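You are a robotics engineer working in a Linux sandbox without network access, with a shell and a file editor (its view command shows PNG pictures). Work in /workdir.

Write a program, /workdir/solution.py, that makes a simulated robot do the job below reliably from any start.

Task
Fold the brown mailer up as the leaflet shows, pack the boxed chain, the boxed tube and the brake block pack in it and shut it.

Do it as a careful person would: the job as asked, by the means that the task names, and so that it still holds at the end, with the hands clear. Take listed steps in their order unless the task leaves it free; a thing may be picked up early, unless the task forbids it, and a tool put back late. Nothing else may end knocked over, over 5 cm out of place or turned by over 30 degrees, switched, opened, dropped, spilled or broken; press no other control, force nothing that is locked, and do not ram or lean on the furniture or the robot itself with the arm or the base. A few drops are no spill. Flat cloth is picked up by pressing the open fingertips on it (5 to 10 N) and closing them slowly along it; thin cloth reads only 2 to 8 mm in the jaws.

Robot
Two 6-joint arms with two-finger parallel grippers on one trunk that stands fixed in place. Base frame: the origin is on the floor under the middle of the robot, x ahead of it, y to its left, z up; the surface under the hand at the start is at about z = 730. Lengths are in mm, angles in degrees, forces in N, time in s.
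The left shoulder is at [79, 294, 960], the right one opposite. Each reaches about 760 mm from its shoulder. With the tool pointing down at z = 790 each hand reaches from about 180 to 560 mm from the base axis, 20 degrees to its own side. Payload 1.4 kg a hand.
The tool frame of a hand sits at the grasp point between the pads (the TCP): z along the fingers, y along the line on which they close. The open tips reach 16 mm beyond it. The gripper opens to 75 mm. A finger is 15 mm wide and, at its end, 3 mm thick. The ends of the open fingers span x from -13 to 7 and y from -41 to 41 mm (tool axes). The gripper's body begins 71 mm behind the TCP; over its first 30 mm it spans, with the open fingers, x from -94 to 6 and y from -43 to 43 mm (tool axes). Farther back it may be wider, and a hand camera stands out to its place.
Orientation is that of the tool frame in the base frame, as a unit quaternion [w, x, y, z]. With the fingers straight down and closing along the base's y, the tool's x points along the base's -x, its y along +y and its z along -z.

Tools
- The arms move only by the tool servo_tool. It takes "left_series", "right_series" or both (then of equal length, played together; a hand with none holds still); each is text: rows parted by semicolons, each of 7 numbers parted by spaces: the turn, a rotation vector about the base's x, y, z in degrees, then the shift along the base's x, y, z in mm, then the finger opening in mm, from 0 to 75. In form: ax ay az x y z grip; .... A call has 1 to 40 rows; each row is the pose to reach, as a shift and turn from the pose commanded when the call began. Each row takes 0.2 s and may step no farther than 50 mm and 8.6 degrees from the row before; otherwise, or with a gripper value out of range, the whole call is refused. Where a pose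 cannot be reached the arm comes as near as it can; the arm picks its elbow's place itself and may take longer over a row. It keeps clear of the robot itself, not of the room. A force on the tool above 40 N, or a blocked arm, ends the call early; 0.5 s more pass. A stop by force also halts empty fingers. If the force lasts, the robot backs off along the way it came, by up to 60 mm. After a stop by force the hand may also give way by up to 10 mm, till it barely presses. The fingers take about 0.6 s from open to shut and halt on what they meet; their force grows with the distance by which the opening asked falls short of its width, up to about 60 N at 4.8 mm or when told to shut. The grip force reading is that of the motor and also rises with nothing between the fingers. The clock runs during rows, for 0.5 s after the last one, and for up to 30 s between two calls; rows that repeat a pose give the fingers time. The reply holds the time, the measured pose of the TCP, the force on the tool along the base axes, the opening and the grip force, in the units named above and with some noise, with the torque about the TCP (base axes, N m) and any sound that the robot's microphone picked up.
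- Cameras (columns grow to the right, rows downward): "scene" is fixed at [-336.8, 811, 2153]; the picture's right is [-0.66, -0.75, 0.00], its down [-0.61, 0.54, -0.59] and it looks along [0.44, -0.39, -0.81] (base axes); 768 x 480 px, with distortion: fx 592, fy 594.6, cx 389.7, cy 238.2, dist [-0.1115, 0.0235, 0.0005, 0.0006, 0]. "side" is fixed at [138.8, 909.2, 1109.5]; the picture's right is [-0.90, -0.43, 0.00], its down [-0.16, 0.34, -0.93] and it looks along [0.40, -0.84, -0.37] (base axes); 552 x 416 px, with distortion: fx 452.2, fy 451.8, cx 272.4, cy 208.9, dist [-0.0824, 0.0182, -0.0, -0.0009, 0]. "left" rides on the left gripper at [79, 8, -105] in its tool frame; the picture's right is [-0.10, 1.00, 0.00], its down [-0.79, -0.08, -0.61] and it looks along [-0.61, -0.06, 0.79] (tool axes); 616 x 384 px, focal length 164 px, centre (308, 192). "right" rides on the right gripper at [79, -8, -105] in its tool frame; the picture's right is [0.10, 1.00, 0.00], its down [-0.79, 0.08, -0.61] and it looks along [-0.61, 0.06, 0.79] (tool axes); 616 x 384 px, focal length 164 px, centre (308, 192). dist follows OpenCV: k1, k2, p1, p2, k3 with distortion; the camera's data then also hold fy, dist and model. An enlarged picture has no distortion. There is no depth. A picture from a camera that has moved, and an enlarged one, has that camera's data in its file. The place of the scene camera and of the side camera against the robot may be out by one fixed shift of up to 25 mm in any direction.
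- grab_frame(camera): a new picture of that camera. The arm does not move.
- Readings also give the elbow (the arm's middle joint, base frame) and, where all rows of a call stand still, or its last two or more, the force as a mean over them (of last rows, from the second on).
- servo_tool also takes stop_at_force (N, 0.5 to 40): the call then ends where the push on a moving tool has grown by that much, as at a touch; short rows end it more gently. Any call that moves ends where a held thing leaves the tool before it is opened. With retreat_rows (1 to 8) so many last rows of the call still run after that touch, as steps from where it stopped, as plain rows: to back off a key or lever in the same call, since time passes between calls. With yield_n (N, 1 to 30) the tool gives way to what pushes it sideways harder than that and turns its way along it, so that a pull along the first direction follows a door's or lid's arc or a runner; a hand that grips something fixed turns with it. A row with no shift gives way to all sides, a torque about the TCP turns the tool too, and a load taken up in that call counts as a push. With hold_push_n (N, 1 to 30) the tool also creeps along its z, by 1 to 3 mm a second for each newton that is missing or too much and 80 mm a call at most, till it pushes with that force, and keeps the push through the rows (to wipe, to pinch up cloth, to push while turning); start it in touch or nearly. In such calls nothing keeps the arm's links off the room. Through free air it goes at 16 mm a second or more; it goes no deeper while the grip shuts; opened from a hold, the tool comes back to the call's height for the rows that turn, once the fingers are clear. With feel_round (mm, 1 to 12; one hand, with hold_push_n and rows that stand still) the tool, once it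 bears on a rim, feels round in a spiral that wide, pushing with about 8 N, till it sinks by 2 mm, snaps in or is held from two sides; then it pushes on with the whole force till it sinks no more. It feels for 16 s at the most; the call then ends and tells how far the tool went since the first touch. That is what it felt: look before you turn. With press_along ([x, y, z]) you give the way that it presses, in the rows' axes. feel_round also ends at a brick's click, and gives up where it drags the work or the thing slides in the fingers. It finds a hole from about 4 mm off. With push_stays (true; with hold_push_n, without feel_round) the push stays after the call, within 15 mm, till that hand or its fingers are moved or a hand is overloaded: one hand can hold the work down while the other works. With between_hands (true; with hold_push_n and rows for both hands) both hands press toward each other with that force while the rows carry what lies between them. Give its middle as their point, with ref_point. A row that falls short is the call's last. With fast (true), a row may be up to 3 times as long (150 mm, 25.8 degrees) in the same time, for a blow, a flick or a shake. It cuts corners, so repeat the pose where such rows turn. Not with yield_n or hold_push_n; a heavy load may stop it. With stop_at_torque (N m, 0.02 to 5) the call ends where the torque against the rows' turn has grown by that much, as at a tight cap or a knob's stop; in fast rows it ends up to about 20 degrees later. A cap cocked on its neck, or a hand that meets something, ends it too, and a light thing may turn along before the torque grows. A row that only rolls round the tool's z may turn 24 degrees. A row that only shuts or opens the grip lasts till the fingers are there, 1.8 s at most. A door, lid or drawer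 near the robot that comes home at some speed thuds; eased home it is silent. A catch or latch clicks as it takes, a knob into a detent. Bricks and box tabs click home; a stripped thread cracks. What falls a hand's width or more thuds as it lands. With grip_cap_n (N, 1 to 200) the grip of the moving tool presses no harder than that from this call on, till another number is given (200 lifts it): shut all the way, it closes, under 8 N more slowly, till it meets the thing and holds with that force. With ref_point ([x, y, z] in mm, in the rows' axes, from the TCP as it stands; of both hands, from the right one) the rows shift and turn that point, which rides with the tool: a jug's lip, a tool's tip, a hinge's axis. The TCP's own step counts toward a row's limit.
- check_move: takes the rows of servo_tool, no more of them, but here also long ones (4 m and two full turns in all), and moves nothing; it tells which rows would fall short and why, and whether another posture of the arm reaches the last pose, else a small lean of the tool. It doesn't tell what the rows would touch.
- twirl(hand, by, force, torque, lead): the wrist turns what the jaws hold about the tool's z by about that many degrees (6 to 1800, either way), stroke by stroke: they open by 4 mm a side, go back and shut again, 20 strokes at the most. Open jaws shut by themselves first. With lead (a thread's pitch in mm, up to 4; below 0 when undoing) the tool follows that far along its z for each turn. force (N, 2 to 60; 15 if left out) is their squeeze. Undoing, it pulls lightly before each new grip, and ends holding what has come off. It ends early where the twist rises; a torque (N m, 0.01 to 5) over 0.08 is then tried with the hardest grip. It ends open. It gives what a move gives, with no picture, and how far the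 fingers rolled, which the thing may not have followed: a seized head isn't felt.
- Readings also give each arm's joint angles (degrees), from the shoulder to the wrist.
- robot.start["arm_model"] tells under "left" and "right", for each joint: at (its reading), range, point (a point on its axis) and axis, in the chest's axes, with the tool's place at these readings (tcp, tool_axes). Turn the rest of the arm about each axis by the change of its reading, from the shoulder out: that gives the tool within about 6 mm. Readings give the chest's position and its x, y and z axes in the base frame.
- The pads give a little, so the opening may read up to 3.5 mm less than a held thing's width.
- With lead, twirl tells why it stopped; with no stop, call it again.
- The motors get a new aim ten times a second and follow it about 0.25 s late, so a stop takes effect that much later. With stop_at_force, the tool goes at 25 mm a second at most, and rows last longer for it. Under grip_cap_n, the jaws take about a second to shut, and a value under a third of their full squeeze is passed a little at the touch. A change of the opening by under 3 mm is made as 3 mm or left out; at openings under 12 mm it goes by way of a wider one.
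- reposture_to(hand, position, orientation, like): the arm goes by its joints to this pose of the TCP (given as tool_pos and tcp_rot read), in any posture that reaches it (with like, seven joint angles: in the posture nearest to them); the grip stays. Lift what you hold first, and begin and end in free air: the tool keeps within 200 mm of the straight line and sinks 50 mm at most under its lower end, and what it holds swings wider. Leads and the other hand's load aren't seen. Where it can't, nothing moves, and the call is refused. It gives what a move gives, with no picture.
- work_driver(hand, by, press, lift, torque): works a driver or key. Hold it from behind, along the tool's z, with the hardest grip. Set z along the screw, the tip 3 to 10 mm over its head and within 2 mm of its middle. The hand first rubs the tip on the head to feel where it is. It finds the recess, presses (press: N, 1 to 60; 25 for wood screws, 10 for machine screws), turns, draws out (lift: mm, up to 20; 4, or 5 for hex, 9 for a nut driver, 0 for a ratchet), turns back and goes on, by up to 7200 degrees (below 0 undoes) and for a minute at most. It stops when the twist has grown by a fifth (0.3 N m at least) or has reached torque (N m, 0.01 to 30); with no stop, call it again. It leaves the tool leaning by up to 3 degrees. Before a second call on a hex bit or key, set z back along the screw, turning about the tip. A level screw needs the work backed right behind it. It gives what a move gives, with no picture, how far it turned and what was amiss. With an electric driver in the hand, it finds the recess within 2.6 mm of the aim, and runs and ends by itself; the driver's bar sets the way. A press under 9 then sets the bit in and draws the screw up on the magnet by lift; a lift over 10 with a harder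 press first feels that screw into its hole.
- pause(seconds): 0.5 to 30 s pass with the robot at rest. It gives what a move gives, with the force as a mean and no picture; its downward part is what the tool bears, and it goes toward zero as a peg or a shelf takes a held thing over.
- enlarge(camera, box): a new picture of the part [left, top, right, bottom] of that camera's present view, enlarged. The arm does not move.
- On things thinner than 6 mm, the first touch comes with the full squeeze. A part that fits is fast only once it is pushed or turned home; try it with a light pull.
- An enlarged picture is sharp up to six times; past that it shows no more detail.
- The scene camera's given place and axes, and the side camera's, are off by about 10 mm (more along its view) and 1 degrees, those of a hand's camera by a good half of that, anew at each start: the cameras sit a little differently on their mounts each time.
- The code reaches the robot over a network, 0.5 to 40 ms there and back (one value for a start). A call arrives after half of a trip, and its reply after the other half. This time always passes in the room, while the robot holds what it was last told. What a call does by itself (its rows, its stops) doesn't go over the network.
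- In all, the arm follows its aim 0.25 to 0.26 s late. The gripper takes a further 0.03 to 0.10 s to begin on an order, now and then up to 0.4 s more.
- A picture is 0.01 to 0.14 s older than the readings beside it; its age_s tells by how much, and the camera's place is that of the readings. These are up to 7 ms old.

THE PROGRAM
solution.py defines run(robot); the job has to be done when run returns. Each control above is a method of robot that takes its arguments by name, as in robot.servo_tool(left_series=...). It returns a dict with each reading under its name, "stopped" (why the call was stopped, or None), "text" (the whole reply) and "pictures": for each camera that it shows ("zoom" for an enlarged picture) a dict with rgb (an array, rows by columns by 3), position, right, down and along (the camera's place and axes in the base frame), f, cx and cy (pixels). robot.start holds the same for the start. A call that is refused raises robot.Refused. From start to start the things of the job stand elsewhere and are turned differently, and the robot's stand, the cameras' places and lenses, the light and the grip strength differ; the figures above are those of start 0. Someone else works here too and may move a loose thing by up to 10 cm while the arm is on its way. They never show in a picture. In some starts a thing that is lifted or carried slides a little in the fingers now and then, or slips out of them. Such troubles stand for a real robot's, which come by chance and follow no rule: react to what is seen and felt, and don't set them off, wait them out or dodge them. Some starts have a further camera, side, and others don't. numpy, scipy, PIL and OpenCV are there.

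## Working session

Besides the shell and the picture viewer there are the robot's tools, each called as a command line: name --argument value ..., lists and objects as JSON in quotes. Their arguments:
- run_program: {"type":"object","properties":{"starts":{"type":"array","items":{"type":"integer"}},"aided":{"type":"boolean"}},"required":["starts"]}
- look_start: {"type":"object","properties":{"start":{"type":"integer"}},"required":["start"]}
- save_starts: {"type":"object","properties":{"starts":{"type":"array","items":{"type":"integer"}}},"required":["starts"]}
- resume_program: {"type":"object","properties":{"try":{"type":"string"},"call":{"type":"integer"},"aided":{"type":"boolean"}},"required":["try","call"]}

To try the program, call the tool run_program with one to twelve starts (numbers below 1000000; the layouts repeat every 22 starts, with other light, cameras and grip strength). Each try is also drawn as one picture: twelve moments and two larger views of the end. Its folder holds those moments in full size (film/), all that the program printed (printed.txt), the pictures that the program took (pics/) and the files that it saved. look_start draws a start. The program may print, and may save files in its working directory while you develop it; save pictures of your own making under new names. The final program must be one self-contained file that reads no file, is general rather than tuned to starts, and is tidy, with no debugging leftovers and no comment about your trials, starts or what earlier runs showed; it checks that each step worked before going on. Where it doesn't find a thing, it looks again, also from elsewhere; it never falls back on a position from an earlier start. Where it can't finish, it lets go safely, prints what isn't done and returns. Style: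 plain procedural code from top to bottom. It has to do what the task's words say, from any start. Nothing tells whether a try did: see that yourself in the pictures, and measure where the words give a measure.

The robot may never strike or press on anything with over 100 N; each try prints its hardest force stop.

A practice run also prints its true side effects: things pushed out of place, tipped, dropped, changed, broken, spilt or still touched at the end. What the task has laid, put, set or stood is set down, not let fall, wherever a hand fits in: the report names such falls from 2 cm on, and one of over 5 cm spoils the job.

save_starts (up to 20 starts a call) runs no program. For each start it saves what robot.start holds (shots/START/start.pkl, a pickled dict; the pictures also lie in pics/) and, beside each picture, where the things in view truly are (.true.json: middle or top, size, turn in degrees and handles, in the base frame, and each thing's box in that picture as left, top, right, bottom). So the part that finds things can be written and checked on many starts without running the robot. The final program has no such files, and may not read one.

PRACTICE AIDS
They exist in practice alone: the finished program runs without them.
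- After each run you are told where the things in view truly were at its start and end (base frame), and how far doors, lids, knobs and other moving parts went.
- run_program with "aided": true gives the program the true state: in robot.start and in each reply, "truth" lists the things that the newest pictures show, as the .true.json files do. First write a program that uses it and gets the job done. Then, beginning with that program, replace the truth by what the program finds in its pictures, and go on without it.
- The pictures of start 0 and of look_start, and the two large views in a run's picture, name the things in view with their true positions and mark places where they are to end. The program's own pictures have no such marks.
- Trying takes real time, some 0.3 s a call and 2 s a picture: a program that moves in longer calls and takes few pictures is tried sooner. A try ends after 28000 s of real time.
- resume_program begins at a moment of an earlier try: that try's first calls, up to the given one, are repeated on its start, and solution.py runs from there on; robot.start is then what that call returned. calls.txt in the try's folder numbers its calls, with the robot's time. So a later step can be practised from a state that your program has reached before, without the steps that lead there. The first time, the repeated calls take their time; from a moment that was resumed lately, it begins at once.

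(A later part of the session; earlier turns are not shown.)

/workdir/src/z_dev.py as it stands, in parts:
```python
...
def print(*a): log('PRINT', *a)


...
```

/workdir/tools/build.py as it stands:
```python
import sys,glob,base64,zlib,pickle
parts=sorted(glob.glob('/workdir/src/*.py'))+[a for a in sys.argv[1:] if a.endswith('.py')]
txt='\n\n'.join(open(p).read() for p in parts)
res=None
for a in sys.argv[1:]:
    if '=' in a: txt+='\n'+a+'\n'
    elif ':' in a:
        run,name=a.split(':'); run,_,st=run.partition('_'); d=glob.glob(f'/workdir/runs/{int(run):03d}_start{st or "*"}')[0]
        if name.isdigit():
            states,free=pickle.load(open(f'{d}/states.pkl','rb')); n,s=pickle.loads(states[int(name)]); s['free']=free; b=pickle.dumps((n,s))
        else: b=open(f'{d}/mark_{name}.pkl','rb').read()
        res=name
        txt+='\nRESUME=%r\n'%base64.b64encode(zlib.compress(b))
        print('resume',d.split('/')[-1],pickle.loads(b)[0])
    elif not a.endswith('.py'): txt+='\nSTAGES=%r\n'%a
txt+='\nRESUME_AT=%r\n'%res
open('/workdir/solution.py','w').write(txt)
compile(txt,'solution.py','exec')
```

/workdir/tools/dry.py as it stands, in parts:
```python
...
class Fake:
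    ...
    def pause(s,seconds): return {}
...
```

```bash
cd /workdir && cat src/g_walls.py
```

```text
# ---------------------------------------------------------------- putting the walls together with both hands
# A side rolls over the ears through these stages: the folds of its outer wall, top and inner wall,
# the inner finger's distance from the last crease, and the outer finger's from the mailer's middle.
ROLL = np.array([(90, 18, 17, 32, 135), (90, 54, 19, 36, 123), (90, 73, 17, 40, 116), (90, 90, 17, 44, 108),
                 (90, 90, 40, 47, 101), (90, 90, 60, 50, 100.5), (90, 90, 72, 51, 100.5), (90, 90, 82, 52, 100.5),
                 (90, 90, 88, 53, 100.5)])
SIDE = (" outer wall", " wall top", " inner wall")
TILT = {LEFT: 22, RIGHT: 28}
BETWEEN_HANDS = vec(405, 155, -59)


def by_back_ear(side, wall, height, reach, tilt):
    """Holding a back ear by its faces, with the back wall at this angle."""
    v, z = vec(59, HALF_CARD) + height * vec(cos(wall), sin(wall)) + reach * vec(-sin(wall), cos(wall))
    return over(SIGN[side] * 95, v, z, tilt + wall)


def joining_poses():
    """The poses that are hardest to reach while the walls are put together."""
    def roll(side):
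        stages = (20, 0, 0, 40, 125), (50, 6, 6, 37, 128), (70, 12, 12, 35, 131), ROLL[-1]
        return [rolling(side, *stage)[0] for stage in stages]

    at_left_ears = [by_back_ear(LEFT, 0, 46, 64, -8), by_back_ear(LEFT, 62, 38, 35, -8), over(-93, 5, 8, 44)]
    return {LEFT: at_left_ears + roll(LEFT), RIGHT: [by_back_ear(RIGHT, 62, 34, 43, -33)] + roll(RIGHT)}


def to_work_place():
    make_room(BETWEEN_HANDS, joining_poses)
    park(LEFT)
    loosen(RIGHT, (4, 4, 1))
    for view in ((60, -40, 150, 30), (0, -50, 130, 35)):
        look(RIGHT, [view], drift=(0.5, 0.5, 0.2))
    park(RIGHT)
    look(LEFT, drift=(0.5, 0.5, 0.2))
    make_room(BETWEEN_HANDS, joining_poses)


def take_back_ear():
    """Take the left back ear where both hands reach it; tells the way that raises the back wall, and to what angle."""
    tilt = next((t for t in range(-20, -5, 3) if motors(LEFT, by_back_ear(LEFT, 0, 46, 64, t))[1] > 3), -5)
    angles = np.linspace(0 if S["tipped"] else max(fold("back wall"), 0), 57 - tilt, 17)
    path = in_reach(LEFT, [by_back_ear(LEFT, a, 38, 35, tilt) for a in angles])
    need(len(path) > 13, "the back wall is out of reach")
    take(LEFT, path[0], 24, 32)
    return path, angles[len(path) - 1]


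def take_other_ear(least_tilt):
    """Take the right back ear, with the hand tilted against it no more than it must be; tells that tilt."""
    def hold(tilt):
        return by_back_ear(RIGHT, fold("back wall"), 34, 43, tilt)

    def easiest():
        return roomiest(RIGHT, np.linspace(least_tilt, -24, 8), lambda tilt: [hold(tilt)], 4)

    glance(RIGHT, hold(easiest()) @ frame([0, 0, -70]), 30)
    place(RIGHT, [hold(easiest())])
    shut_on_card(RIGHT)
    return easiest()


def clamp_ears(v, drop):
    """Take both left ears where they meet, draw the front one down by a light grip, and then hold them fast."""
    glance(LEFT, over(-95, -18, 100, 24), 28)
    tilt = next((t for t in (44, 41, 38, 35) if motors(LEFT, [over(-94, v, z, t) for z in (6, 24)])[1].min() > 2), 32)
    v -= (44 - tilt) / 4
    place(LEFT, [over(-95, v - 3, 60, 30), over(-94, v, 8 + drop, tilt)])
    move(LEFT, [], grip=0, grip_cap_n=10, rest=2)
    need(S[LEFT]["width"] > 1, "the fingers missed the ears")
    move(LEFT, [pushing(LEFT, over(-94, v + 5, 8, tilt), -8 * UP)], speed=25, rest=3)
    move(LEFT, [], grip_cap_n=50, rest=2)
    holds(LEFT)


def leave_ears():
    release(LEFT, 16, 0)
    move(LEFT, [over(-95, 2, 70, 30)])


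def hold_walls():
    """Raise the back wall, and hold it and the front wall upright with the left hand on their ears."""
    path, raised = take_back_ear()
    move(LEFT, path, speed=80, rest=2)
    S["tipped"] = False
    expect("back wall", raised, 6)
    expect("lid", 0, 4)
    wall, v, drop = 86.5, 2.5, np.clip(91 - fold("front wall"), 11, 17)
    tilt = insist(lambda: take_other_ear(31 - raised), lambda: back_off(RIGHT))
    release(LEFT, 24, 15)
    move(LEFT, [over(-95, 12, 95, 42), over(-95, -18, 100, 24)])
    for tries_left in range(5, -1, -1):
        move(RIGHT, [pushing(RIGHT, by_back_ear(RIGHT, wall, 34, 43, tilt), -f * UP) for f in (0, 8)], speed=60, rest=2)
        expect("back wall", wall, 4)
        insist(lambda: clamp_ears(v, drop), lambda: back_off(LEFT))
        release(RIGHT, 20, 60)
        move(LEFT, [pushing(LEFT, pose(LEFT), -8 * UP)], rest=1)
        for name, angle in (("back wall", 88), ("front wall", 86), ("lid", -1), ("left outer wall", None)):
            expect(name, angle, 4)
        picture = glance(RIGHT, over(80, -30, 125, 28), 40)
        expect("lid", -1, 4)
        if likeliest_fold(picture, "back wall", 36, 94) < 62:
            leave_ears()
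            raise RuntimeError("the back wall has sprung back")
        front, back = fold("front wall"), fold("back wall")
        least = min(82.5 + tries_left, 85)
        if least < front < 91 and least < back < 90.5 or not tries_left:  # only then does a side fit over the ears
            break
        wall -= np.clip(back - 88, -2, 2)
        v, drop = (v - 1.5, drop) if front < 84 else (v, drop + np.clip(88 - front, -3, 3))
        tilt = insist(lambda: take_other_ear(31 - raised), lambda: back_off(RIGHT))
        leave_ears()
        expect("front wall", 79, 4)


def find_back_wall(tipped, angle):
    """Look for the blank on its base, or tipped onto its back wall by the lid's weight."""
    S["tipped"] = tipped
    expect("back wall", min(angle, 28) if tipped else angle, 8)
    look(LEFT, FROM_FRONT if angle > 27 else FROM_ABOVE, {} if tipped else {"back wall": (0, 70)})


def start_over():
    for hand in HANDS:
        back_off(hand)
    park(RIGHT)
    angle = fold("back wall") * (1 if S["tipped"] else KEPT)
    expect("front wall", min(fold("front wall"), 79), 4)
    expect("left back ear", None, 10)
    half_raised = 8 < angle < 47
    try:
        find_back_wall(half_raised, angle)
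    except RuntimeError:
        find_back_wall(not half_raised, angle)
    to_work_place()


def stand_walls():
    insist(hold_walls, start_over)


def rolling(side, outer, top, inner, reach, outside):
    """One fingertip on the inner wall of a side that is folded so, and the other finger outside the mailer."""
    way = outer + top + inner
    point = vec(98.3, HALF_CARD)
    for length, a in ((61, outer), (6.7, outer + top), (59, way), (HALF_CARD, way - 90), (reach - 59, max(way, 103))):
        point += length * vec(cos(a), sin(a))
    u = point[0] + np.interp(way, [125, 160], [3, 0])
    width = np.clip(outside - u, 0, 66)
    far = np.interp(u, [150, 200], [0, 1])
    tilt, roll = TILT[side] - 10 * far, 30 * far * (side == LEFT)
    return over(SIGN[side] * (u + width / 2), -22, max(point[1], 4), tilt, 0, roll), width


def wrap_side(side):
    """Raise a side and wrap it over the ears."""
    flat = [fold(side + part) for part in SIDE] + [40, 125]
    stages = np.vstack([np.linspace(flat, ROLL[0], 16)] + [np.linspace(a, b, 6)[1:] for a, b in zip(ROLL, ROLL[1:])])
    rows = [rolling(side, *stage) for stage in stages]
    outside = frame(12 * SIGN[side] * box_frame()[:3, 0]) @ rows[0][0]
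    move(side, [frame(50 * UP) @ outside, outside], grip=0, grip_cap_n=200, rest=1)
    play(side, rows[:16] + rows[15:16])
    play(side, rows[16:36])
    with contextlib.suppress(RuntimeError):
        play(side, rows[36:] + rows[-1:])
        move(side, [], grip=6.5, rest=1)
    need(S[side]["width"] > 7.6, f"the {side} side has slipped off the finger")


def find_side(side):
    release(side, 30, 70)
    folds = {side + part: (0, most) for part, most in zip(SIDE, (92, 60, 60))}
    look(side, [(SIGN[side] * 80, -30, 125, TILT[side])], folds)


def seat_tabs(side, v, squeeze):
    """Squeeze the double wall and drag it down; where the tabs jam on the base, take it lower."""
    for z in (36, 20, 14):
        place(side, [over(SIGN[side] * 95, v, z, TILT[side])])
        move(side, [], grip=0, grip_cap_n=squeeze, rest=1)
        shut = S[side]["width"] < 11
        if shut or z < 20:
            with contextlib.suppress(RuntimeError):
                move(side, [over(SIGN[side] * 95, v, max(z - 22, 0), TILT[side])], speed=20, rest=1)
        move(side, [], grip=26, grip_cap_n=200, rest=1)
        if shut:
            return


def roll_side(side):
    """Wrap a side over the ears and work its tabs into their slots."""
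    clicks = S["clicks"]
    insist(lambda: wrap_side(side), lambda: find_side(side))
    move(side, [], grip=26, rest=1)
    for v, squeeze in ((-10, 10), (-10, 14), (-22, 18), (2, 14), (-10, 20), (-10, 8), (-16, 20)):
        if S["clicks"] < clicks + 2:
            went_well(side, lambda: seat_tabs(side, v, squeeze))
    need(S["clicks"] > clicks, f"the {side} tabs do not click in")
    for part, angle in zip(SIDE, (90, 81, 98)):
        expect(side + part, angle, 1)
    for part in (" front ear", " back ear"):
        expect(side + part, 90, 0)


def join_walls():
    roll_side(RIGHT)
    wall = over(95, 2, 9, 26)
    place(RIGHT, [wall], grip=26)
    move(RIGHT, [], grip=5, rest=1)
    holds(RIGHT)
    move(RIGHT, [pushing(RIGHT, wall, -12 * UP)], rest=2)
    leave_ears()
    expect("left outer wall", None, 4)
    glance(LEFT, over(-80, -30, 125, 22), 40)
    roll_side(LEFT)
    release(LEFT, 30, 80)
    release(RIGHT, 30, 80)
    park(RIGHT)
    for name, angle in (("back wall", 89), ("front wall", 87), ("lid", 0)):
        expect(name, angle, 3)
    look(LEFT, FROM_FRONT)
```

```bash
cd /workdir && cat src/b_arm.py && cat src/j_run.py && python3 tools/build.py survey,crease_front,crease_sides,to_work_place,stand_walls,join_walls,pack,crease_lid,shut_lid,after
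```

```text
# ---------------------------------------------------------------- the arms
# Every pose is that of the point between the fingertips. S["x"] holds all that is estimated from pictures:
# each arm's errors (6 joints, 6 of the camera's mount, 3 of its foot), the mailer's place, its folds,
# and the play of the arm at the newest picture.
PART = {LEFT: slice(0, 15), RIGHT: slice(15, 30), "box": slice(30, 33), "folds": slice(33, 49), "play": slice(49, 55)}
STIFFNESS = np.array([300.0, 300.0, 300.0, 12.0, 11.0, 10.0])
SQUARE = np.array([0.0, 0.0, 90.0, 90.0, 90.0, 0.0])
BULGES = np.array([(x, s * y, z, 1.0) for s in (-1, 1) for x, y, z in (  # of the camera, the wrist and the gripper
    (105, 30, -133), (-43, 35, -200), (-3, 64, -70), (-82, 64, -70), (6, 43, -117), (-94, 43, -117))])
WRIST_LAG = np.array([0.0, 0.0, 0.0, 0.13, 0.13, 0.13])


def arm_chain(model, chest):
    keep = [0, 1, 3, 4, 5, 6]
    chain = {key: np.array(model[key], float)[keep] for key in ("at", "range", "point", "axis")}
    chain["point"] = chain["point"] + chest
    R = Rotation.from_matrix(np.array(model["tool_axes"], float).T).as_matrix()
    chain["tip"] = frame(np.array(model["tcp"]) + chest, R) @ frame(TIP)
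    chain["twist"] = [frame(p) @ np.pad(np.cross(np.eye(3), unit(a)), (0, 1)) @ frame(-p)
                      for p, a in zip(chain["point"], chain["axis"])]
    tip, points, directions = forward(chain, SQUARE)
    chain["knots"] = [*points[:4], vec(*points[5, :2], points[4, 2])]
    chain["wrist"] = apply(inv(tip), chain["knots"][4])
    chain["sense"] = np.sign(directions.sum(1))
    return chain


def forward(chain, q):
    """The fingertips' pose at joint angles q, or an array of them, with each joint's point and axis."""
    T, points, directions = np.eye(4), [], []
    angles = np.moveaxis(np.radians(q - chain["at"]), -1, 0)[..., None, None]
    for K, point, axis, a in zip(chain["twist"], chain["point"], chain["axis"], angles):
        T = T @ (np.eye(4) + np.sin(a) * K + (1 - np.cos(a)) * (K @ K))
        points.append(T[..., :3, :3] @ point + T[..., :3, 3])
        directions.append(T[..., :3, :3] @ axis)
    return T @ chain["tip"], np.array(points), np.array(directions)


def inverse(chain, T):
    """Joint angles for a pose, or an array of poses, and how far each lies out of the arm's stretch (mm)."""
    foot, shoulder, elbow, knuckle, wrist = chain["knots"]
    upper, lower = np.linalg.norm(elbow - shoulder), np.linalg.norm(knuckle - elbow)
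    x, z = T[..., :3, 0], T[..., :3, 2]
    centre = T[..., :3, 3] + T[..., :3, :3] @ chain["wrist"] - foot
    swing = np.arctan2(centre[..., 1], centre[..., 0])

    def split(v):
        """A vector's part in the arm's plane, as a complex number, and its part across."""
        flat = (v[..., 0] + 1j * v[..., 1]) * np.exp(-1j * swing)
        return flat.real + 1j * v[..., 2], flat.imag

    (z_in, z_across), (x_in, x_across) = split(z), split(x)
    way = np.exp(1j * np.angle(z_in))
    span = split(centre)[0] - complex(*(shoulder - foot)[::2]) - (knuckle - wrist)[2] * way
    length = np.clip(np.abs(span), 30, upper + lower - 0.01)
    first = np.angle(span) + np.arccos((upper ** 2 + length ** 2 - lower ** 2) / (2 * upper * length))
    second = np.angle((span - upper * np.exp(1j * first)) / complex(*(knuckle - elbow)[::2]))
    x_in = x_in / way
    roll = np.arctan2(x_in.real * z_across - x_across * np.abs(z_in), -x_in.imag)
    turns = [swing, np.pi / 2 - first, first - np.pi / 2 - second, second - np.angle(1j * way),
             np.arcsin(z_across.clip(-1, 1)), roll]
    return SQUARE + chain["sense"] * np.degrees(np.stack(turns, -1)), np.abs(np.abs(span) - length)


def real(hand, q, x=None):
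    """Where the fingertips truly are when the motors read q."""
    error = (S["x"] if x is None else x)[PART[hand]]
    return frame(error[12:]) @ forward(S[hand]["chain"], q + error[:6])[0]


def off_stand(T):
    """How far the hand keeps from the robot's own stand in a pose, or an array of poses."""
    x, y, z, _ = np.moveaxis(np.asarray(T) @ BULGES.T, -2, 0)
    return np.minimum(np.maximum(x - 167, z - 868), np.maximum(np.hypot(x - 60, abs(y) - 300) - 75, z - 1030)).min(-1)


def motors(hand, T):
    """Motor angles for true poses, and the room left to the joints' ends and the stand (below 0: out of reach)."""
    chain, error = S[hand]["chain"], S["x"][PART[hand]]
    q, short = inverse(chain, frame(-error[12:]) @ np.asarray(T))
    q = q - error[:6]
    low, high = chain["range"].T.copy()
    low[2], high[2] = 32, 162
    gap = np.minimum(off_stand(forward(chain, q)[0]), off_stand(T) + 12)
    return q, np.minimum(np.minimum(q - low, high - q).min(-1) - short, gap)


def kept_off_stand(hand, T):
    """A pose shifted away from the stand if it is too near, truly or by the motors' readings."""
    gap = min(off_stand(forward(S[hand]["chain"], motors(hand, T)[0])[0]), off_stand(T) + 12)
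    return frame(np.clip(4 - gap, 0, 30) * vec(1, 0, 1)) @ T


def pushing(hand, T, force, at=(0, 0, 0)):
    """The pose to aim at so that the soft joints leave the hand at T, exerting this force at a point of it."""
    q, _ = motors(hand, T)
    tip, points, directions = forward(S[hand]["chain"], q + S["x"][PART[hand]][:6])
    torque = np.cross(directions, apply(tip, at) - points) @ force / 1000
    return real(hand, q + np.degrees(torque / STIFFNESS))


def note(reply):
    """Keep the newest readings; tells why the call ended early, if it did."""
    why = reply.get("stopped") or next((reply[key] for key in reply if "out of reach" in key), None)
    for hand in HANDS:
        if hand + "_tool_pos" in reply:
            w, x, y, z = reply[hand + "_tcp_rot"]
            told = frame(reply[hand + "_tool_pos"], Rotation.from_quat([x, y, z, w]).as_matrix()) @ frame(TIP)
            arm = S[hand]
            arm["joints"] = inverse(arm["chain"], told)[0]
            arm["force"] = np.array(reply[hand + "_force"], float)
            arm["squeeze"] = reply[hand + "_grasp_force"]
            arm["width"] = reply[hand + "_width"]
            if why:
                arm["sent"] = arm["joints"]
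    S["clicks"] += str(reply.get("heard")).count("click")
    return why


def pose(hand):
    return real(hand, S[hand]["joints"])


def aim(hand):
    return real(hand, S[hand]["sent"])


def begin(robot):
    arm = [2.5] * 6 + [5.0] * 3 + [0.5] * 3 + [5.0, 5.0, 3.0]
    S.clear()
    S.update(robot=robot, clicks=0, tipped=False, x=np.zeros(55), doubt=np.diag(np.r_[arm, arm, np.zeros(25)] ** 2))
    for hand in HANDS:
        S[hand] = {"chain": arm_chain(robot.start["arm_model"][hand], np.array(robot.start["chest position"]))}
    note(robot.start)
    for hand in HANDS:
        S[hand].update(sent=S[hand]["joints"], grip=S[hand]["width"], seen=False, holding=False, load=())


def send(hand, joints, grips, options):
    """Send an arm through these joint angles and openings in one call; tells why that ended early, if it did."""
    arm = S[hand]
    start = forward(arm["chain"], arm["sent"])[0] @ frame(-TIP)
    path, lines = [arm["sent"], *joints], [np.zeros(7)]
    for i, grip in enumerate(grips):
        lead = WRIST_LAG * (path[i + 2] - path[i]) / 0.4 if i + 2 < len(path) else 0
        tcp = forward(arm["chain"], path[i + 1] + lead)[0] @ frame(-TIP)
        lines.append([*rotvec(tcp[:3, :3] @ start[:3, :3].T), *(tcp[:3, 3] - start[:3, 3]), np.clip(grip, 0, 75)])
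    series = {hand + "_series": ";".join(" ".join(f"{n:.3f}" for n in line) for line in lines[1:])}
    if (np.linalg.norm(np.diff(lines, axis=0)[:, :6].reshape(-1, 2, 3), axis=2) > [8.4, 49]).any():
        series["fast"] = True
    try:
        reply, partner = S["robot"].servo_tool(**series, **options), aim(other(hand))
    except S["robot"].Refused as refusal:
        raise RuntimeError(str(refusal)) from refusal
    arm["sent"] = path[-1]
    why = note(reply)
    if why and S[other(hand)]["holding"] and not arm["holding"]:  # a stop takes the push off both hands
        move(other(hand), [partner], rest=1)
    return why


def play(hand, rows, jolts=2, **options):
    """Play rows of (pose, opening), going on after a jolt on the other hand or where pushed card leaves the fingers."""
    poses, grips = zip(*rows)
    (joints, room), done = motors(hand, poses), 0
    if room.min() < min(motors(hand, aim(hand))[1], 0) - 2:
        raise RuntimeError(f"the {hand} hand does not reach {poses[room.argmin()][:3, 3].round()}")
    while done < len(rows):
        why = send(hand, joints[done:done + 40], grips[done:done + 40], options) or ""
        row = re.search(r"row (\d+)", why)
        done = min(done + (int(row[1]) if row else 40), len(rows))
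        S[hand]["grip"] = np.clip(grips[done - 1], 0, 75)
        if jolts and f"({other(hand)} hand): the force" in why:
            gently_back = rows_through(hand, [poses[done - 1]], 40, grips[done - 1])
            return play(hand, gently_back + rows[done:], jolts - 1, **options)
        need(not why or "left the tool" in why and not S[hand]["holding"], why)


def rows_through(hand, poses, speed, grip):
    rows, A = [], aim(hand)
    for B in poses:
        way = np.linalg.norm(B[:3, 3] - A[:3, 3]) / (0.2 * speed)
        swing = np.linalg.norm(rotvec(B[:3, :3] @ A[:3, :3].T)) / np.clip(speed / 15, 2.0, 6.0)
        joints = np.abs(np.diff(motors(hand, [A, B])[0], axis=0)).max() / max(speed / 12, 4.0)
        n = max(1, int(np.ceil(max(way, swing, joints) - 1e-6)))
        rows += [(between(A, B, (i + 1) / n), grip) for i in range(n)]
        A = B
    return rows


def move(hand, poses, speed=150, grip=None, rest=0, **options):
    """Go through the poses in straight lines, and stay for some rows."""
    grip = S[hand]["grip"] if grip is None else grip
    end = poses[-1] if poses else aim(hand)
    play(hand, rows_through(hand, poses, speed, grip) + [(end, grip)] * rest, **options)


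def wait(seconds):
    note(S["robot"].pause(seconds=seconds))


def place(hand, poses, **options):
    """Move, and make up for what the joints' friction leaves of the way."""
    move(hand, poses, rest=3, **options)
    if S[hand]["force"][2] < 14:
        move(hand, [poses[-1] @ inv(pose(hand)) @ aim(hand)], rest=1)


def lift_off(hand, T, height):
    """Joint angles from a pose to a height above the table: straight up as far as that goes, then by the shoulder."""
    q, room = motors(hand, [frame(z * UP) @ T for z in np.linspace(0, max(TABLE + height - T[2, 3], 0), 8)])
    knots = list(q[:max(1, np.argmin(np.r_[room > 1, False]))])
    while real(hand, knots[-1])[2, 3] < TABLE + height - 1 and len(knots) < 40:
        knots.append(knots[-1] - [0, 2, 0, 0, 0, 0])
    return knots


def travel(hand, T, height=100, grip=None, rest=0, tries=3):
    """Go to a pose by the joints, crossing at this height above the table or as much higher as the mailer needs."""
    grip = S[hand]["grip"] if grip is None else grip
    for height in np.arange(height, 300, 20):
        up, down = lift_off(hand, aim(hand), height), lift_off(hand, T, height)
        if clearance([real(hand, q) for q in np.linspace(up[-1], down[-1], 24)], grip, S[hand]["load"]) > 12:
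            break
    knots = np.array(up + down[::-1])
    way = np.r_[0, np.cumsum(np.abs(np.diff(knots, axis=0) / [5, 5, 7, 9, 10, 14]).max(1))]
    steps = np.linspace(0, way[-1], int(way[-1]) + 3)[1:]
    path = np.column_stack([np.interp(steps, way, column) for column in knots.T])
    poses = [kept_off_stand(hand, real(hand, q)) for q in path[:-1]]
    grips = np.where(steps < way[len(up) - 1], max(grip, S[hand]["grip"]), grip)  # no closing till it is clear
    try:
        play(hand, list(zip(poses, grips)) + [(T, grip)] * (1 + rest))
    except RuntimeError as trouble:
        need(tries > 1 and "robot's body" in str(trouble), trouble)
        move(hand, [frame([25, 0, 20]) @ pose(hand)])
        travel(hand, T, min(height + 30, 280), grip, rest, tries - 1)


def park(hand):
    s = -SIGN[hand]
    T = frame([290, s * 420, TABLE + 200], turn(UP, s * 25) @ DOWN)
    if np.linalg.norm((aim(hand) - T)[:3, 3]) > 40:
        travel(hand, T, 190)


def in_reach(hand, poses):
    """The poses up to the first that is out of reach."""
    return poses[:np.argmin(np.r_[motors(hand, poses)[1] > 3, False])]


def drawn_back(hand, T, back):
    """A pose drawn back along the fingers, as far as the arm allows."""
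    poses = [T @ frame([0, 0, -k]) for k in np.linspace(0, back, 7)]
    return poses[np.argmin(np.r_[motors(hand, poses[1:])[1] > 0.5, False])]


def roomiest(hand, choices, poses, plenty=25):
    """The choice whose poses stay in reach the longest, and leave the joints the most room."""
    def room(path):
        return len(in_reach(hand, path)), min(motors(hand, in_reach(hand, path) or path)[1].min(), plenty)

    return max(choices, key=lambda choice: room(poses(choice)))


def holds(hand, load=()):
    """Note that a hand has taken hold of something, and at what height."""
    S[hand].update(holding=pose(hand)[2, 3], load=load)


def holds_nothing(hand):
    S[hand].update(holding=False, load=())


def back_off(hand):
    """Set down what the hand holds, let go of it and draw the hand back."""
    lifted = S[hand]["holding"] and pose(hand)[2, 3] - S[hand]["holding"]
    holds_nothing(hand)
    if lifted > 12 and S[hand]["width"] > 1:
        with contextlib.suppress(RuntimeError):
            move(hand, [frame(-lifted * UP) @ pose(hand)], 25, stop_at_force=10)
    T, wider = pose(hand), min(S[hand]["width"] + 18, 75)
    for goal, grip in ((T, S[hand]["grip"]), (T, wider), (drawn_back(hand, T, 50), wider)):
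        with contextlib.suppress(RuntimeError):
            move(hand, [goal], 60, grip, 1, grip_cap_n=200)


def went_well(hand, step):
    """Do a step; where it fails, let go and draw the hand back."""
    try:
        step()
    except RuntimeError as trouble:
        print(f"setback: {trouble}")
        back_off(hand)
        return False
    return True


def insist(step, recover, tries=3):
    """Do a step; where it fails, recover and try again."""
    for _ in range(tries - 1):
        try:
            return step()
        except RuntimeError as trouble:
            print(f"setback: {trouble}")
            recover()
    return step()
# ---------------------------------------------------------------- the job
STEPS = (("find the blank", survey),
         ("crease the front wall and its ears", crease_front),
         ("crease the sides and the back ears", crease_sides),
         ("bring the blank between the hands", to_work_place),
         ("stand the front and back walls up", stand_walls),
         ("lock the sides", join_walls),
         ("pack the cartons", pack),
         ("fold the lid's flaps", crease_lid),
         ("shut the lid", shut_lid))


def run(robot):
    begin(robot)
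    for i, (_, step) in enumerate(STEPS):
        try:
            step()
        except (RuntimeError, ValueError, robot.Refused) as trouble:
            print(f"Stopped: {trouble}. Not done: {'; '.join(what for what, _ in STEPS[i:])}.")
            for hand in HANDS:
                back_off(hand)
            break
    for hand in HANDS:
        with contextlib.suppress(RuntimeError):
            park(hand)
```

run_program --starts '[140]' --aided true

```text
start 140: the program ran to its end; ended at 1090 s after 506 calls; force stops 1, the hardest at 43 N; side effects: none; picture: runs/114_start140/film.png
truly, at the start (base frame, mm): brown mailer middle [297.0, 132.0, 731.0], turned -70.0 degrees; boxed chain middle [501.0, -251.0, 749.0], turned 74.0 degrees; brown mailer inside top [301.0, 134.0, 733.0], turned -70.0 degrees; boxed tube middle [422.0, -227.0, 755.0], turned 71.0 degrees; brake block pack middle [573.0, -273.0, 748.0], turned 73.0 degrees; brown mailer right outer wall middle [342.0, 11.0, 731.0], turned to -0.0 degrees (shut 90.0, open 0.0); brown mailer back wall middle [381.0, 164.0, 731.0], turned to -0.0 degrees (shut 90.0, open 0.0); brown mailer right back ear middle [422.0, 50.0, 731.0], turned to 0.0 degrees (shut 90.0, open 0.0); brown mailer front wall middle [213.0, 101.0, 731.0], turned to 0.0 degrees (shut 90.0, open 0.0); brown mailer right wall top middle [354.0, -20.0, 731.0], turned to 0.0 degrees (shut 90.0, open 0.0); brown mailer right front ear middle [257.0, -12.0, 731.0], turned to -0.0 degrees (shut 90.0, open 0.0); brown mailer right inner wall middle [365.0, -51.0, 731.0], turned to 0.0 degrees (shut 90.0, open 0.0); brown mailer lid middle [463.0, 194.0, 731.0], turned to -0.0 degrees (shut 90.0,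 open 0.0); brown mailer left outer wall middle [252.0, 253.0, 731.0], turned to -0.0 degrees (shut 90.0, open 0.0); brown mailer right lid wing middle [502.0, 92.0, 731.0], turned to 0.0 degrees (shut 90.0, open 0.0); brown mailer left back ear middle [337.0, 277.0, 731.0], turned to 0.0 degrees (shut 90.0, open 0.0)
truly, at the end (base frame, mm): brown mailer middle [426.0, 145.0, 731.0], turned -126.0 degrees; boxed chain middle [423.0, 150.0, 743.0], turned -34.0 degrees; brown mailer inside top [429.0, 143.0, 733.0], turned -126.0 degrees; boxed tube middle [388.0, 104.0, 749.0], turned -35.0 degrees; brake block pack middle [459.0, 199.0, 742.0], turned -35.0 degrees; brown mailer left front ear middle [455.0, 242.0, 761.0], turned to 89.5 degrees (shut 90.0, open 0.0); brown mailer left wall top middle [482.0, 222.0, 793.0], turned to 89.1 degrees (shut 90.0, open 0.0); brown mailer front wall middle [378.0, 180.0, 762.0], turned to 89.2 degrees (shut 90.0, open 0.0); brown mailer tuck flap middle [380.0, 178.0, 761.0], turned to 88.5 degrees (shut 90.0, open 0.0); brown mailer left lid wing middle [477.0, 216.0, 768.0], turned to 89.0 degrees (shut 90.0, open 0.0); brown mailer left outer wall middle [483.0, 225.0, 762.0], turned to 89.5 degrees (shut 90.0, open 0.0); brown mailer left inner wall middle [479.0, 219.0, 763.0], turned to 90.2 degrees (shut 90.0, open 0.0); brown mailer lid middle [426.0, 145.0, 790.0], turned to 91.1 degrees (shut 90.0, open 0.0); bicycle spares board middle [499.0, -250.0, 734.0], turned 73.0 degrees; brown mailer left back ear middle [507.0, 203.0, 760.0], turned to 89.5 degrees (shut 90.0, open 0.0); brown mailer right front ear middle [343.0, 87.0, 761.0], turned to 89.5 degrees (shut 90.0, open 0.0)
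truly, parts that move: brown mailer right outer wall turns from 90 (shut) to 0 (open) degrees: -0 at the start, -0 to 90.4 on the way, 89.6 at the end; brown mailer back wall turns from 90 (shut) to 0 (open) degrees: -0 at the start, -0.1 to 91.3 on the way, 91.2 at the end; brown mailer right back ear turns from 90 (shut) to 0 (open) degrees: 0 at the start, 0 to 152.3 on the way, 89.5 at the end; brown mailer front wall turns from 90 (shut) to 0 (open) degrees: 0 at the start, 0 to 131.6 on the way, 89.2 at the end; brown mailer right wall top turns from 90 (shut) to 0 (open) degrees: 0 at the start, 0 to 99.6 on the way, 81.2 at the end; brown mailer right front ear turns from 90 (shut) to 0 (open) degrees: -0 at the start, -0 to 150.4 on the way, 89.5 at the end; brown mailer right inner wall turns from 90 (shut) to 0 (open) degrees: 0 at the start, 0 to 100.6 on the way, 98.1 at the end; brown mailer lid turns from 90 (shut) to 0 (open) degrees: -0 at the start, -2.1 to 91.1 on the way, 91.1 at the end
```

```bash
cd /workdir && grep -n "def release" -A22 src/*.py && grep -n "def shut_on_card" -A16 src/*.py && cat > solution.py <<'E'
import cv2
def run(robot):
    print(robot.start["text"])
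    r = robot.pause(seconds=0.5)
    print(r["text"])
    for cam in ("left", "right"):
        robot.grab_frame(camera=cam)
E
```

```text
src/f_crease.py:60:def release(hand, opening=30, back=45):
src/f_crease.py-61-    holds_nothing(hand)
src/f_crease.py-62-    move(hand, [pose(hand)], rest=1)
src/f_crease.py-63-    move(hand, [], grip=opening, grip_cap_n=200, rest=1)
src/f_crease.py-64-    move(hand, [drawn_back(hand, aim(hand), back)])
src/f_crease.py-65-
src/f_crease.py-66-
src/f_crease.py-67-def press_inner(T, flip, width, force):
src/f_crease.py-68-    return pushing(LEFT, T, -force * UP, [0, flip * width / 2, 0])
src/f_crease.py-69-
src/f_crease.py-70-
src/f_crease.py-71-def pinch(name, force, attempt):
src/f_crease.py-72-    """Lift a flat flap: one finger presses beside its crease, and the other rolls its edge up."""
src/f_crease.py-73-    def poses(C, flip, leans):
src/f_crease.py-74-        return [press_inner(across(C, flip, -10, 1, lean, 35), flip, 70, push) for lean in leans for push in (0, force)]
src/f_crease.py-75-
src/f_crease.py-76-    C, flip = stance(name, lambda *at: poses(*at, (4, -10, -20, -30, -40)))
src/f_crease.py-77-    angle, length = fold(name), flap_length(name)
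src/f_crease.py-78-    level, span = ((3, 70), (2.2, 69), (3.6, 71.5), (1.5, 70), (2.7, 72))[attempt]
src/f_crease.py-79-    inside = min(span - length * cos(angle) - 12 * sin(angle), 14)
src/f_crease.py-80-    leans = [a for a in np.linspace(0, -32, 9) if a > -10 or (motors(LEFT, poses(C, flip, [a]))[1] > [9, 0]).all()]
src/f_crease.py-81-
src/f_crease.py-82-    def press(leans, rise, **options):
src/f_crease.py:48:def shut_on_card(hand):
src/f_crease.py-49-    move(hand, [], grip=0, grip_cap_n=200, rest=1)
src/f_crease.py-50-    need(1 < S[hand]["width"] < 12, "the fingers missed the card")
src/f_crease.py-51-    holds(hand)
src/f_crease.py-52-
src/f_crease.py-53-
src/f_crease.py-54-def take(hand, T, opening=30, back=45):
src/f_crease.py-55-    travel(hand, drawn_back(hand, T, back), 110, opening)
src/f_crease.py-56-    place(hand, [T])
src/f_crease.py-57-    shut_on_card(hand)
src/f_crease.py-58-
src/f_crease.py-59-
src/f_crease.py-60-def release(hand, opening=30, back=45):
src/f_crease.py-61-    holds_nothing(hand)
src/f_crease.py-62-    move(hand, [pose(hand)], rest=1)
src/f_crease.py-63-    move(hand, [], grip=opening, grip_cap_n=200, rest=1)
src/f_crease.py-64-    move(hand, [drawn_back(hand, aim(hand), back)])
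```

resume_program --try "113_start140" --call 376 --aided true

```text
start 140: the program ran to its end; ended at 754 s after 3 calls; force stops 2, the hardest at 42 N; side effects: spares mailer left front ear is still touched; spares mailer left back ear is still touched; spares mailer right side is still touched; spares mailer right inner is still touched; spares mailer left side is still touched; picture: runs/115_start140/film.png
truly, at the start (base frame, mm): brown mailer middle [297.0, 132.0, 731.0], turned -70.0 degrees; boxed chain middle [501.0, -251.0, 749.0], turned 74.0 degrees; brown mailer inside top [301.0, 134.0, 733.0], turned -70.0 degrees; boxed tube middle [422.0, -227.0, 755.0], turned 71.0 degrees; brake block pack middle [573.0, -273.0, 748.0], turned 73.0 degrees; brown mailer right outer wall middle [342.0, 11.0, 731.0], turned to -0.0 degrees (shut 90.0, open 0.0); brown mailer back wall middle [381.0, 164.0, 731.0], turned to -0.0 degrees (shut 90.0, open 0.0); brown mailer right back ear middle [422.0, 50.0, 731.0], turned to 0.0 degrees (shut 90.0, open 0.0); brown mailer front wall middle [213.0, 101.0, 731.0], turned to 0.0 degrees (shut 90.0, open 0.0); brown mailer right wall top middle [354.0, -20.0, 731.0], turned to 0.0 degrees (shut 90.0, open 0.0); brown mailer right front ear middle [257.0, -12.0, 731.0], turned to -0.0 degrees (shut 90.0, open 0.0); brown mailer right inner wall middle [365.0, -51.0, 731.0], turned to 0.0 degrees (shut 90.0, open 0.0); brown mailer lid middle [463.0, 194.0, 731.0], turned to -0.0 degrees (shut 90.0, open 0.0); brown mailer left outer wall middle [252.0, 253.0, 731.0], turned to -0.0 degrees (shut 90.0, open 0.0); brown mailer right lid wing middle [502.0, 92.0, 731.0], turned to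 0.0 degrees (shut 90.0, open 0.0); brown mailer left back ear middle [337.0, 277.0, 731.0], turned to 0.0 degrees (shut 90.0, open 0.0)
truly, at the end (base frame, mm): brown mailer middle [441.0, 158.0, 731.0], turned -63.0 degrees; boxed chain middle [501.0, -251.0, 749.0], turned 74.0 degrees; brown mailer inside top [445.0, 159.0, 733.0], turned -63.0 degrees; boxed tube middle [422.0, -227.0, 755.0], turned 71.0 degrees; brake block pack middle [573.0, -273.0, 748.0], turned 73.0 degrees; brown mailer right outer wall middle [486.0, 70.0, 762.0], turned to 90.3 degrees (shut 90.0, open 0.0); brown mailer right inner wall middle [483.0, 76.0, 764.0], turned to 100.0 degrees (shut 90.0, open 0.0); brown mailer right front ear middle [455.0, 58.0, 761.0], turned to 89.8 degrees (shut 90.0, open 0.0); brown mailer left outer wall middle [385.0, 269.0, 747.0], turned to 29.8 degrees (shut 90.0, open 0.0); brown mailer left front ear middle [370.0, 228.0, 761.0], turned to 90.4 degrees (shut 90.0, open 0.0); brown mailer left back ear middle [429.0, 258.0, 762.0], turned to 89.9 degrees (shut 90.0, open 0.0); brown mailer right wall top middle [484.0, 73.0, 793.0], turned to 80.4 degrees (shut 90.0, open 0.0); brown mailer right back ear middle [515.0, 88.0, 762.0], turned to 89.8 degrees (shut 90.0, open 0.0); brown mailer left wall top middle [372.0, 295.0, 764.0], turned to 0.7 degrees (shut 90.0, open 0.0); brown mailer left inner wall middle [359.0, 321.0, 781.0], turned to 0.6 degrees (shut 90.0, open 0.0); brown mailer front wall middle [389.0, 131.0, 762.0], turned to 90.4 degrees (shut 90.0, open 0.0)
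truly, parts that move: brown mailer right outer wall turns from 90 (shut) to 0 (open) degrees: -0 at the start, -0 to 90.4 on the way, 90.3 at the end; brown mailer back wall turns from 90 (shut) to 0 (open) degrees: -0 at the start, -0.1 to 87 on the way, 87 at the end; brown mailer right back ear turns from 90 (shut) to 0 (open) degrees: 0 at the start, 0 to 157.1 on the way, 89.8 at the end; brown mailer front wall turns from 90 (shut) to 0 (open) degrees: 0 at the start, 0 to 131.2 on the way, 90.4 at the end; brown mailer right wall top turns from 90 (shut) to 0 (open) degrees: 0 at the start, -0.1 to 99.1 on the way, 80.4 at the end; brown mailer right front ear turns from 90 (shut) to 0 (open) degrees: -0 at the start, -0.6 to 149.6 on the way, 89.8 at the end; brown mailer right inner wall turns from 90 (shut) to 0 (open) degrees: 0 at the start, -0.1 to 110.8 on the way, 100 at the end; brown mailer lid turns from 90 (shut) to 0 (open) degrees: -0 at the start, -0 to 0.4 on the way, 0.3 at the end
time: 753.3
left_tool_pos: [396.5, 237.5, 751.1]
left_tcp_rot: [0.378, -0.26, 0.883, 0.098]
left_force: [-7.6, 3.8, 18.7]
left_torque: [-1.71, 0.17, -0.84]
left_width: 2.6
left_grasp_force: 57.7
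left_joint angles: [22.5, 27.8, 0.0, 143.0, -22.6, 125.3, 44.9]
left_elbow: [192.0, 244.8, 1193.0]
right_tool_pos: [474.2, 67.7, 749.3]
right_tcp_rot: [0.213, -0.244, 0.945, 0.042]
right_force: [-2.3, -3.7, 15.0]
right_torque: [0.13, -0.06, 0.02]
right_width: 8.6
right_grasp_force: 40.1
right_joint angles: [42.8, 64.5, 0.0, 59.5, 32.0, 97.2, 12.4]
right_elbow: [250.0, -123.9, 1074.0]
right joints allow a turn about the tool's z of: [100.0, -130.0]
chest position: [-0.5, -0.0, 960.1]
chest axes: [[1.0, 0.0, 0.0006], [0.0, 1.0, 0.0], [-0.0006, 0.0, 1.0]]
stops so far: 2, the hardest at 42 N
time: 754.3
left_tool_pos: [396.5, 237.5, 751.1]
left_tcp_rot: [0.378, -0.26, 0.883, 0.098]
left_force: [-7.6, 5.1, 19.5]
left_mean force: [-6.99, 4.67, 18.49]
left_torque: [-1.78, 0.41, -0.79]
left_width: 2.6
left_grasp_force: 57.9
left_joint angles: [22.5, 27.8, 0.0, 143.0, -22.6, 125.3, 44.9]
left_elbow: [192.0, 244.8, 1193.0]
right_tool_pos: [474.2, 67.7, 749.3]
right_tcp_rot: [0.213, -0.244, 0.945, 0.042]
right_force: [-3.5, -3.9, 14.7]
right_mean force: [-2.76, -3.97, 14.98]
right_torque: [0.12, -0.03, 0.05]
right_width: 8.6
right_grasp_force: 39.9
right_joint angles: [42.8, 64.5, 0.0, 59.5, 31.9, 97.2, 12.4]
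right_elbow: [250.0, -123.9, 1074.0]
chest position: [-0.5, -0.0, 960.1]
chest axes: [[1.0, 0.0, 0.0006], [0.0, 1.0, 0.0], [-0.0006, 0.0, 1.0]]
stops so far: 2, the hardest at 42 N
```

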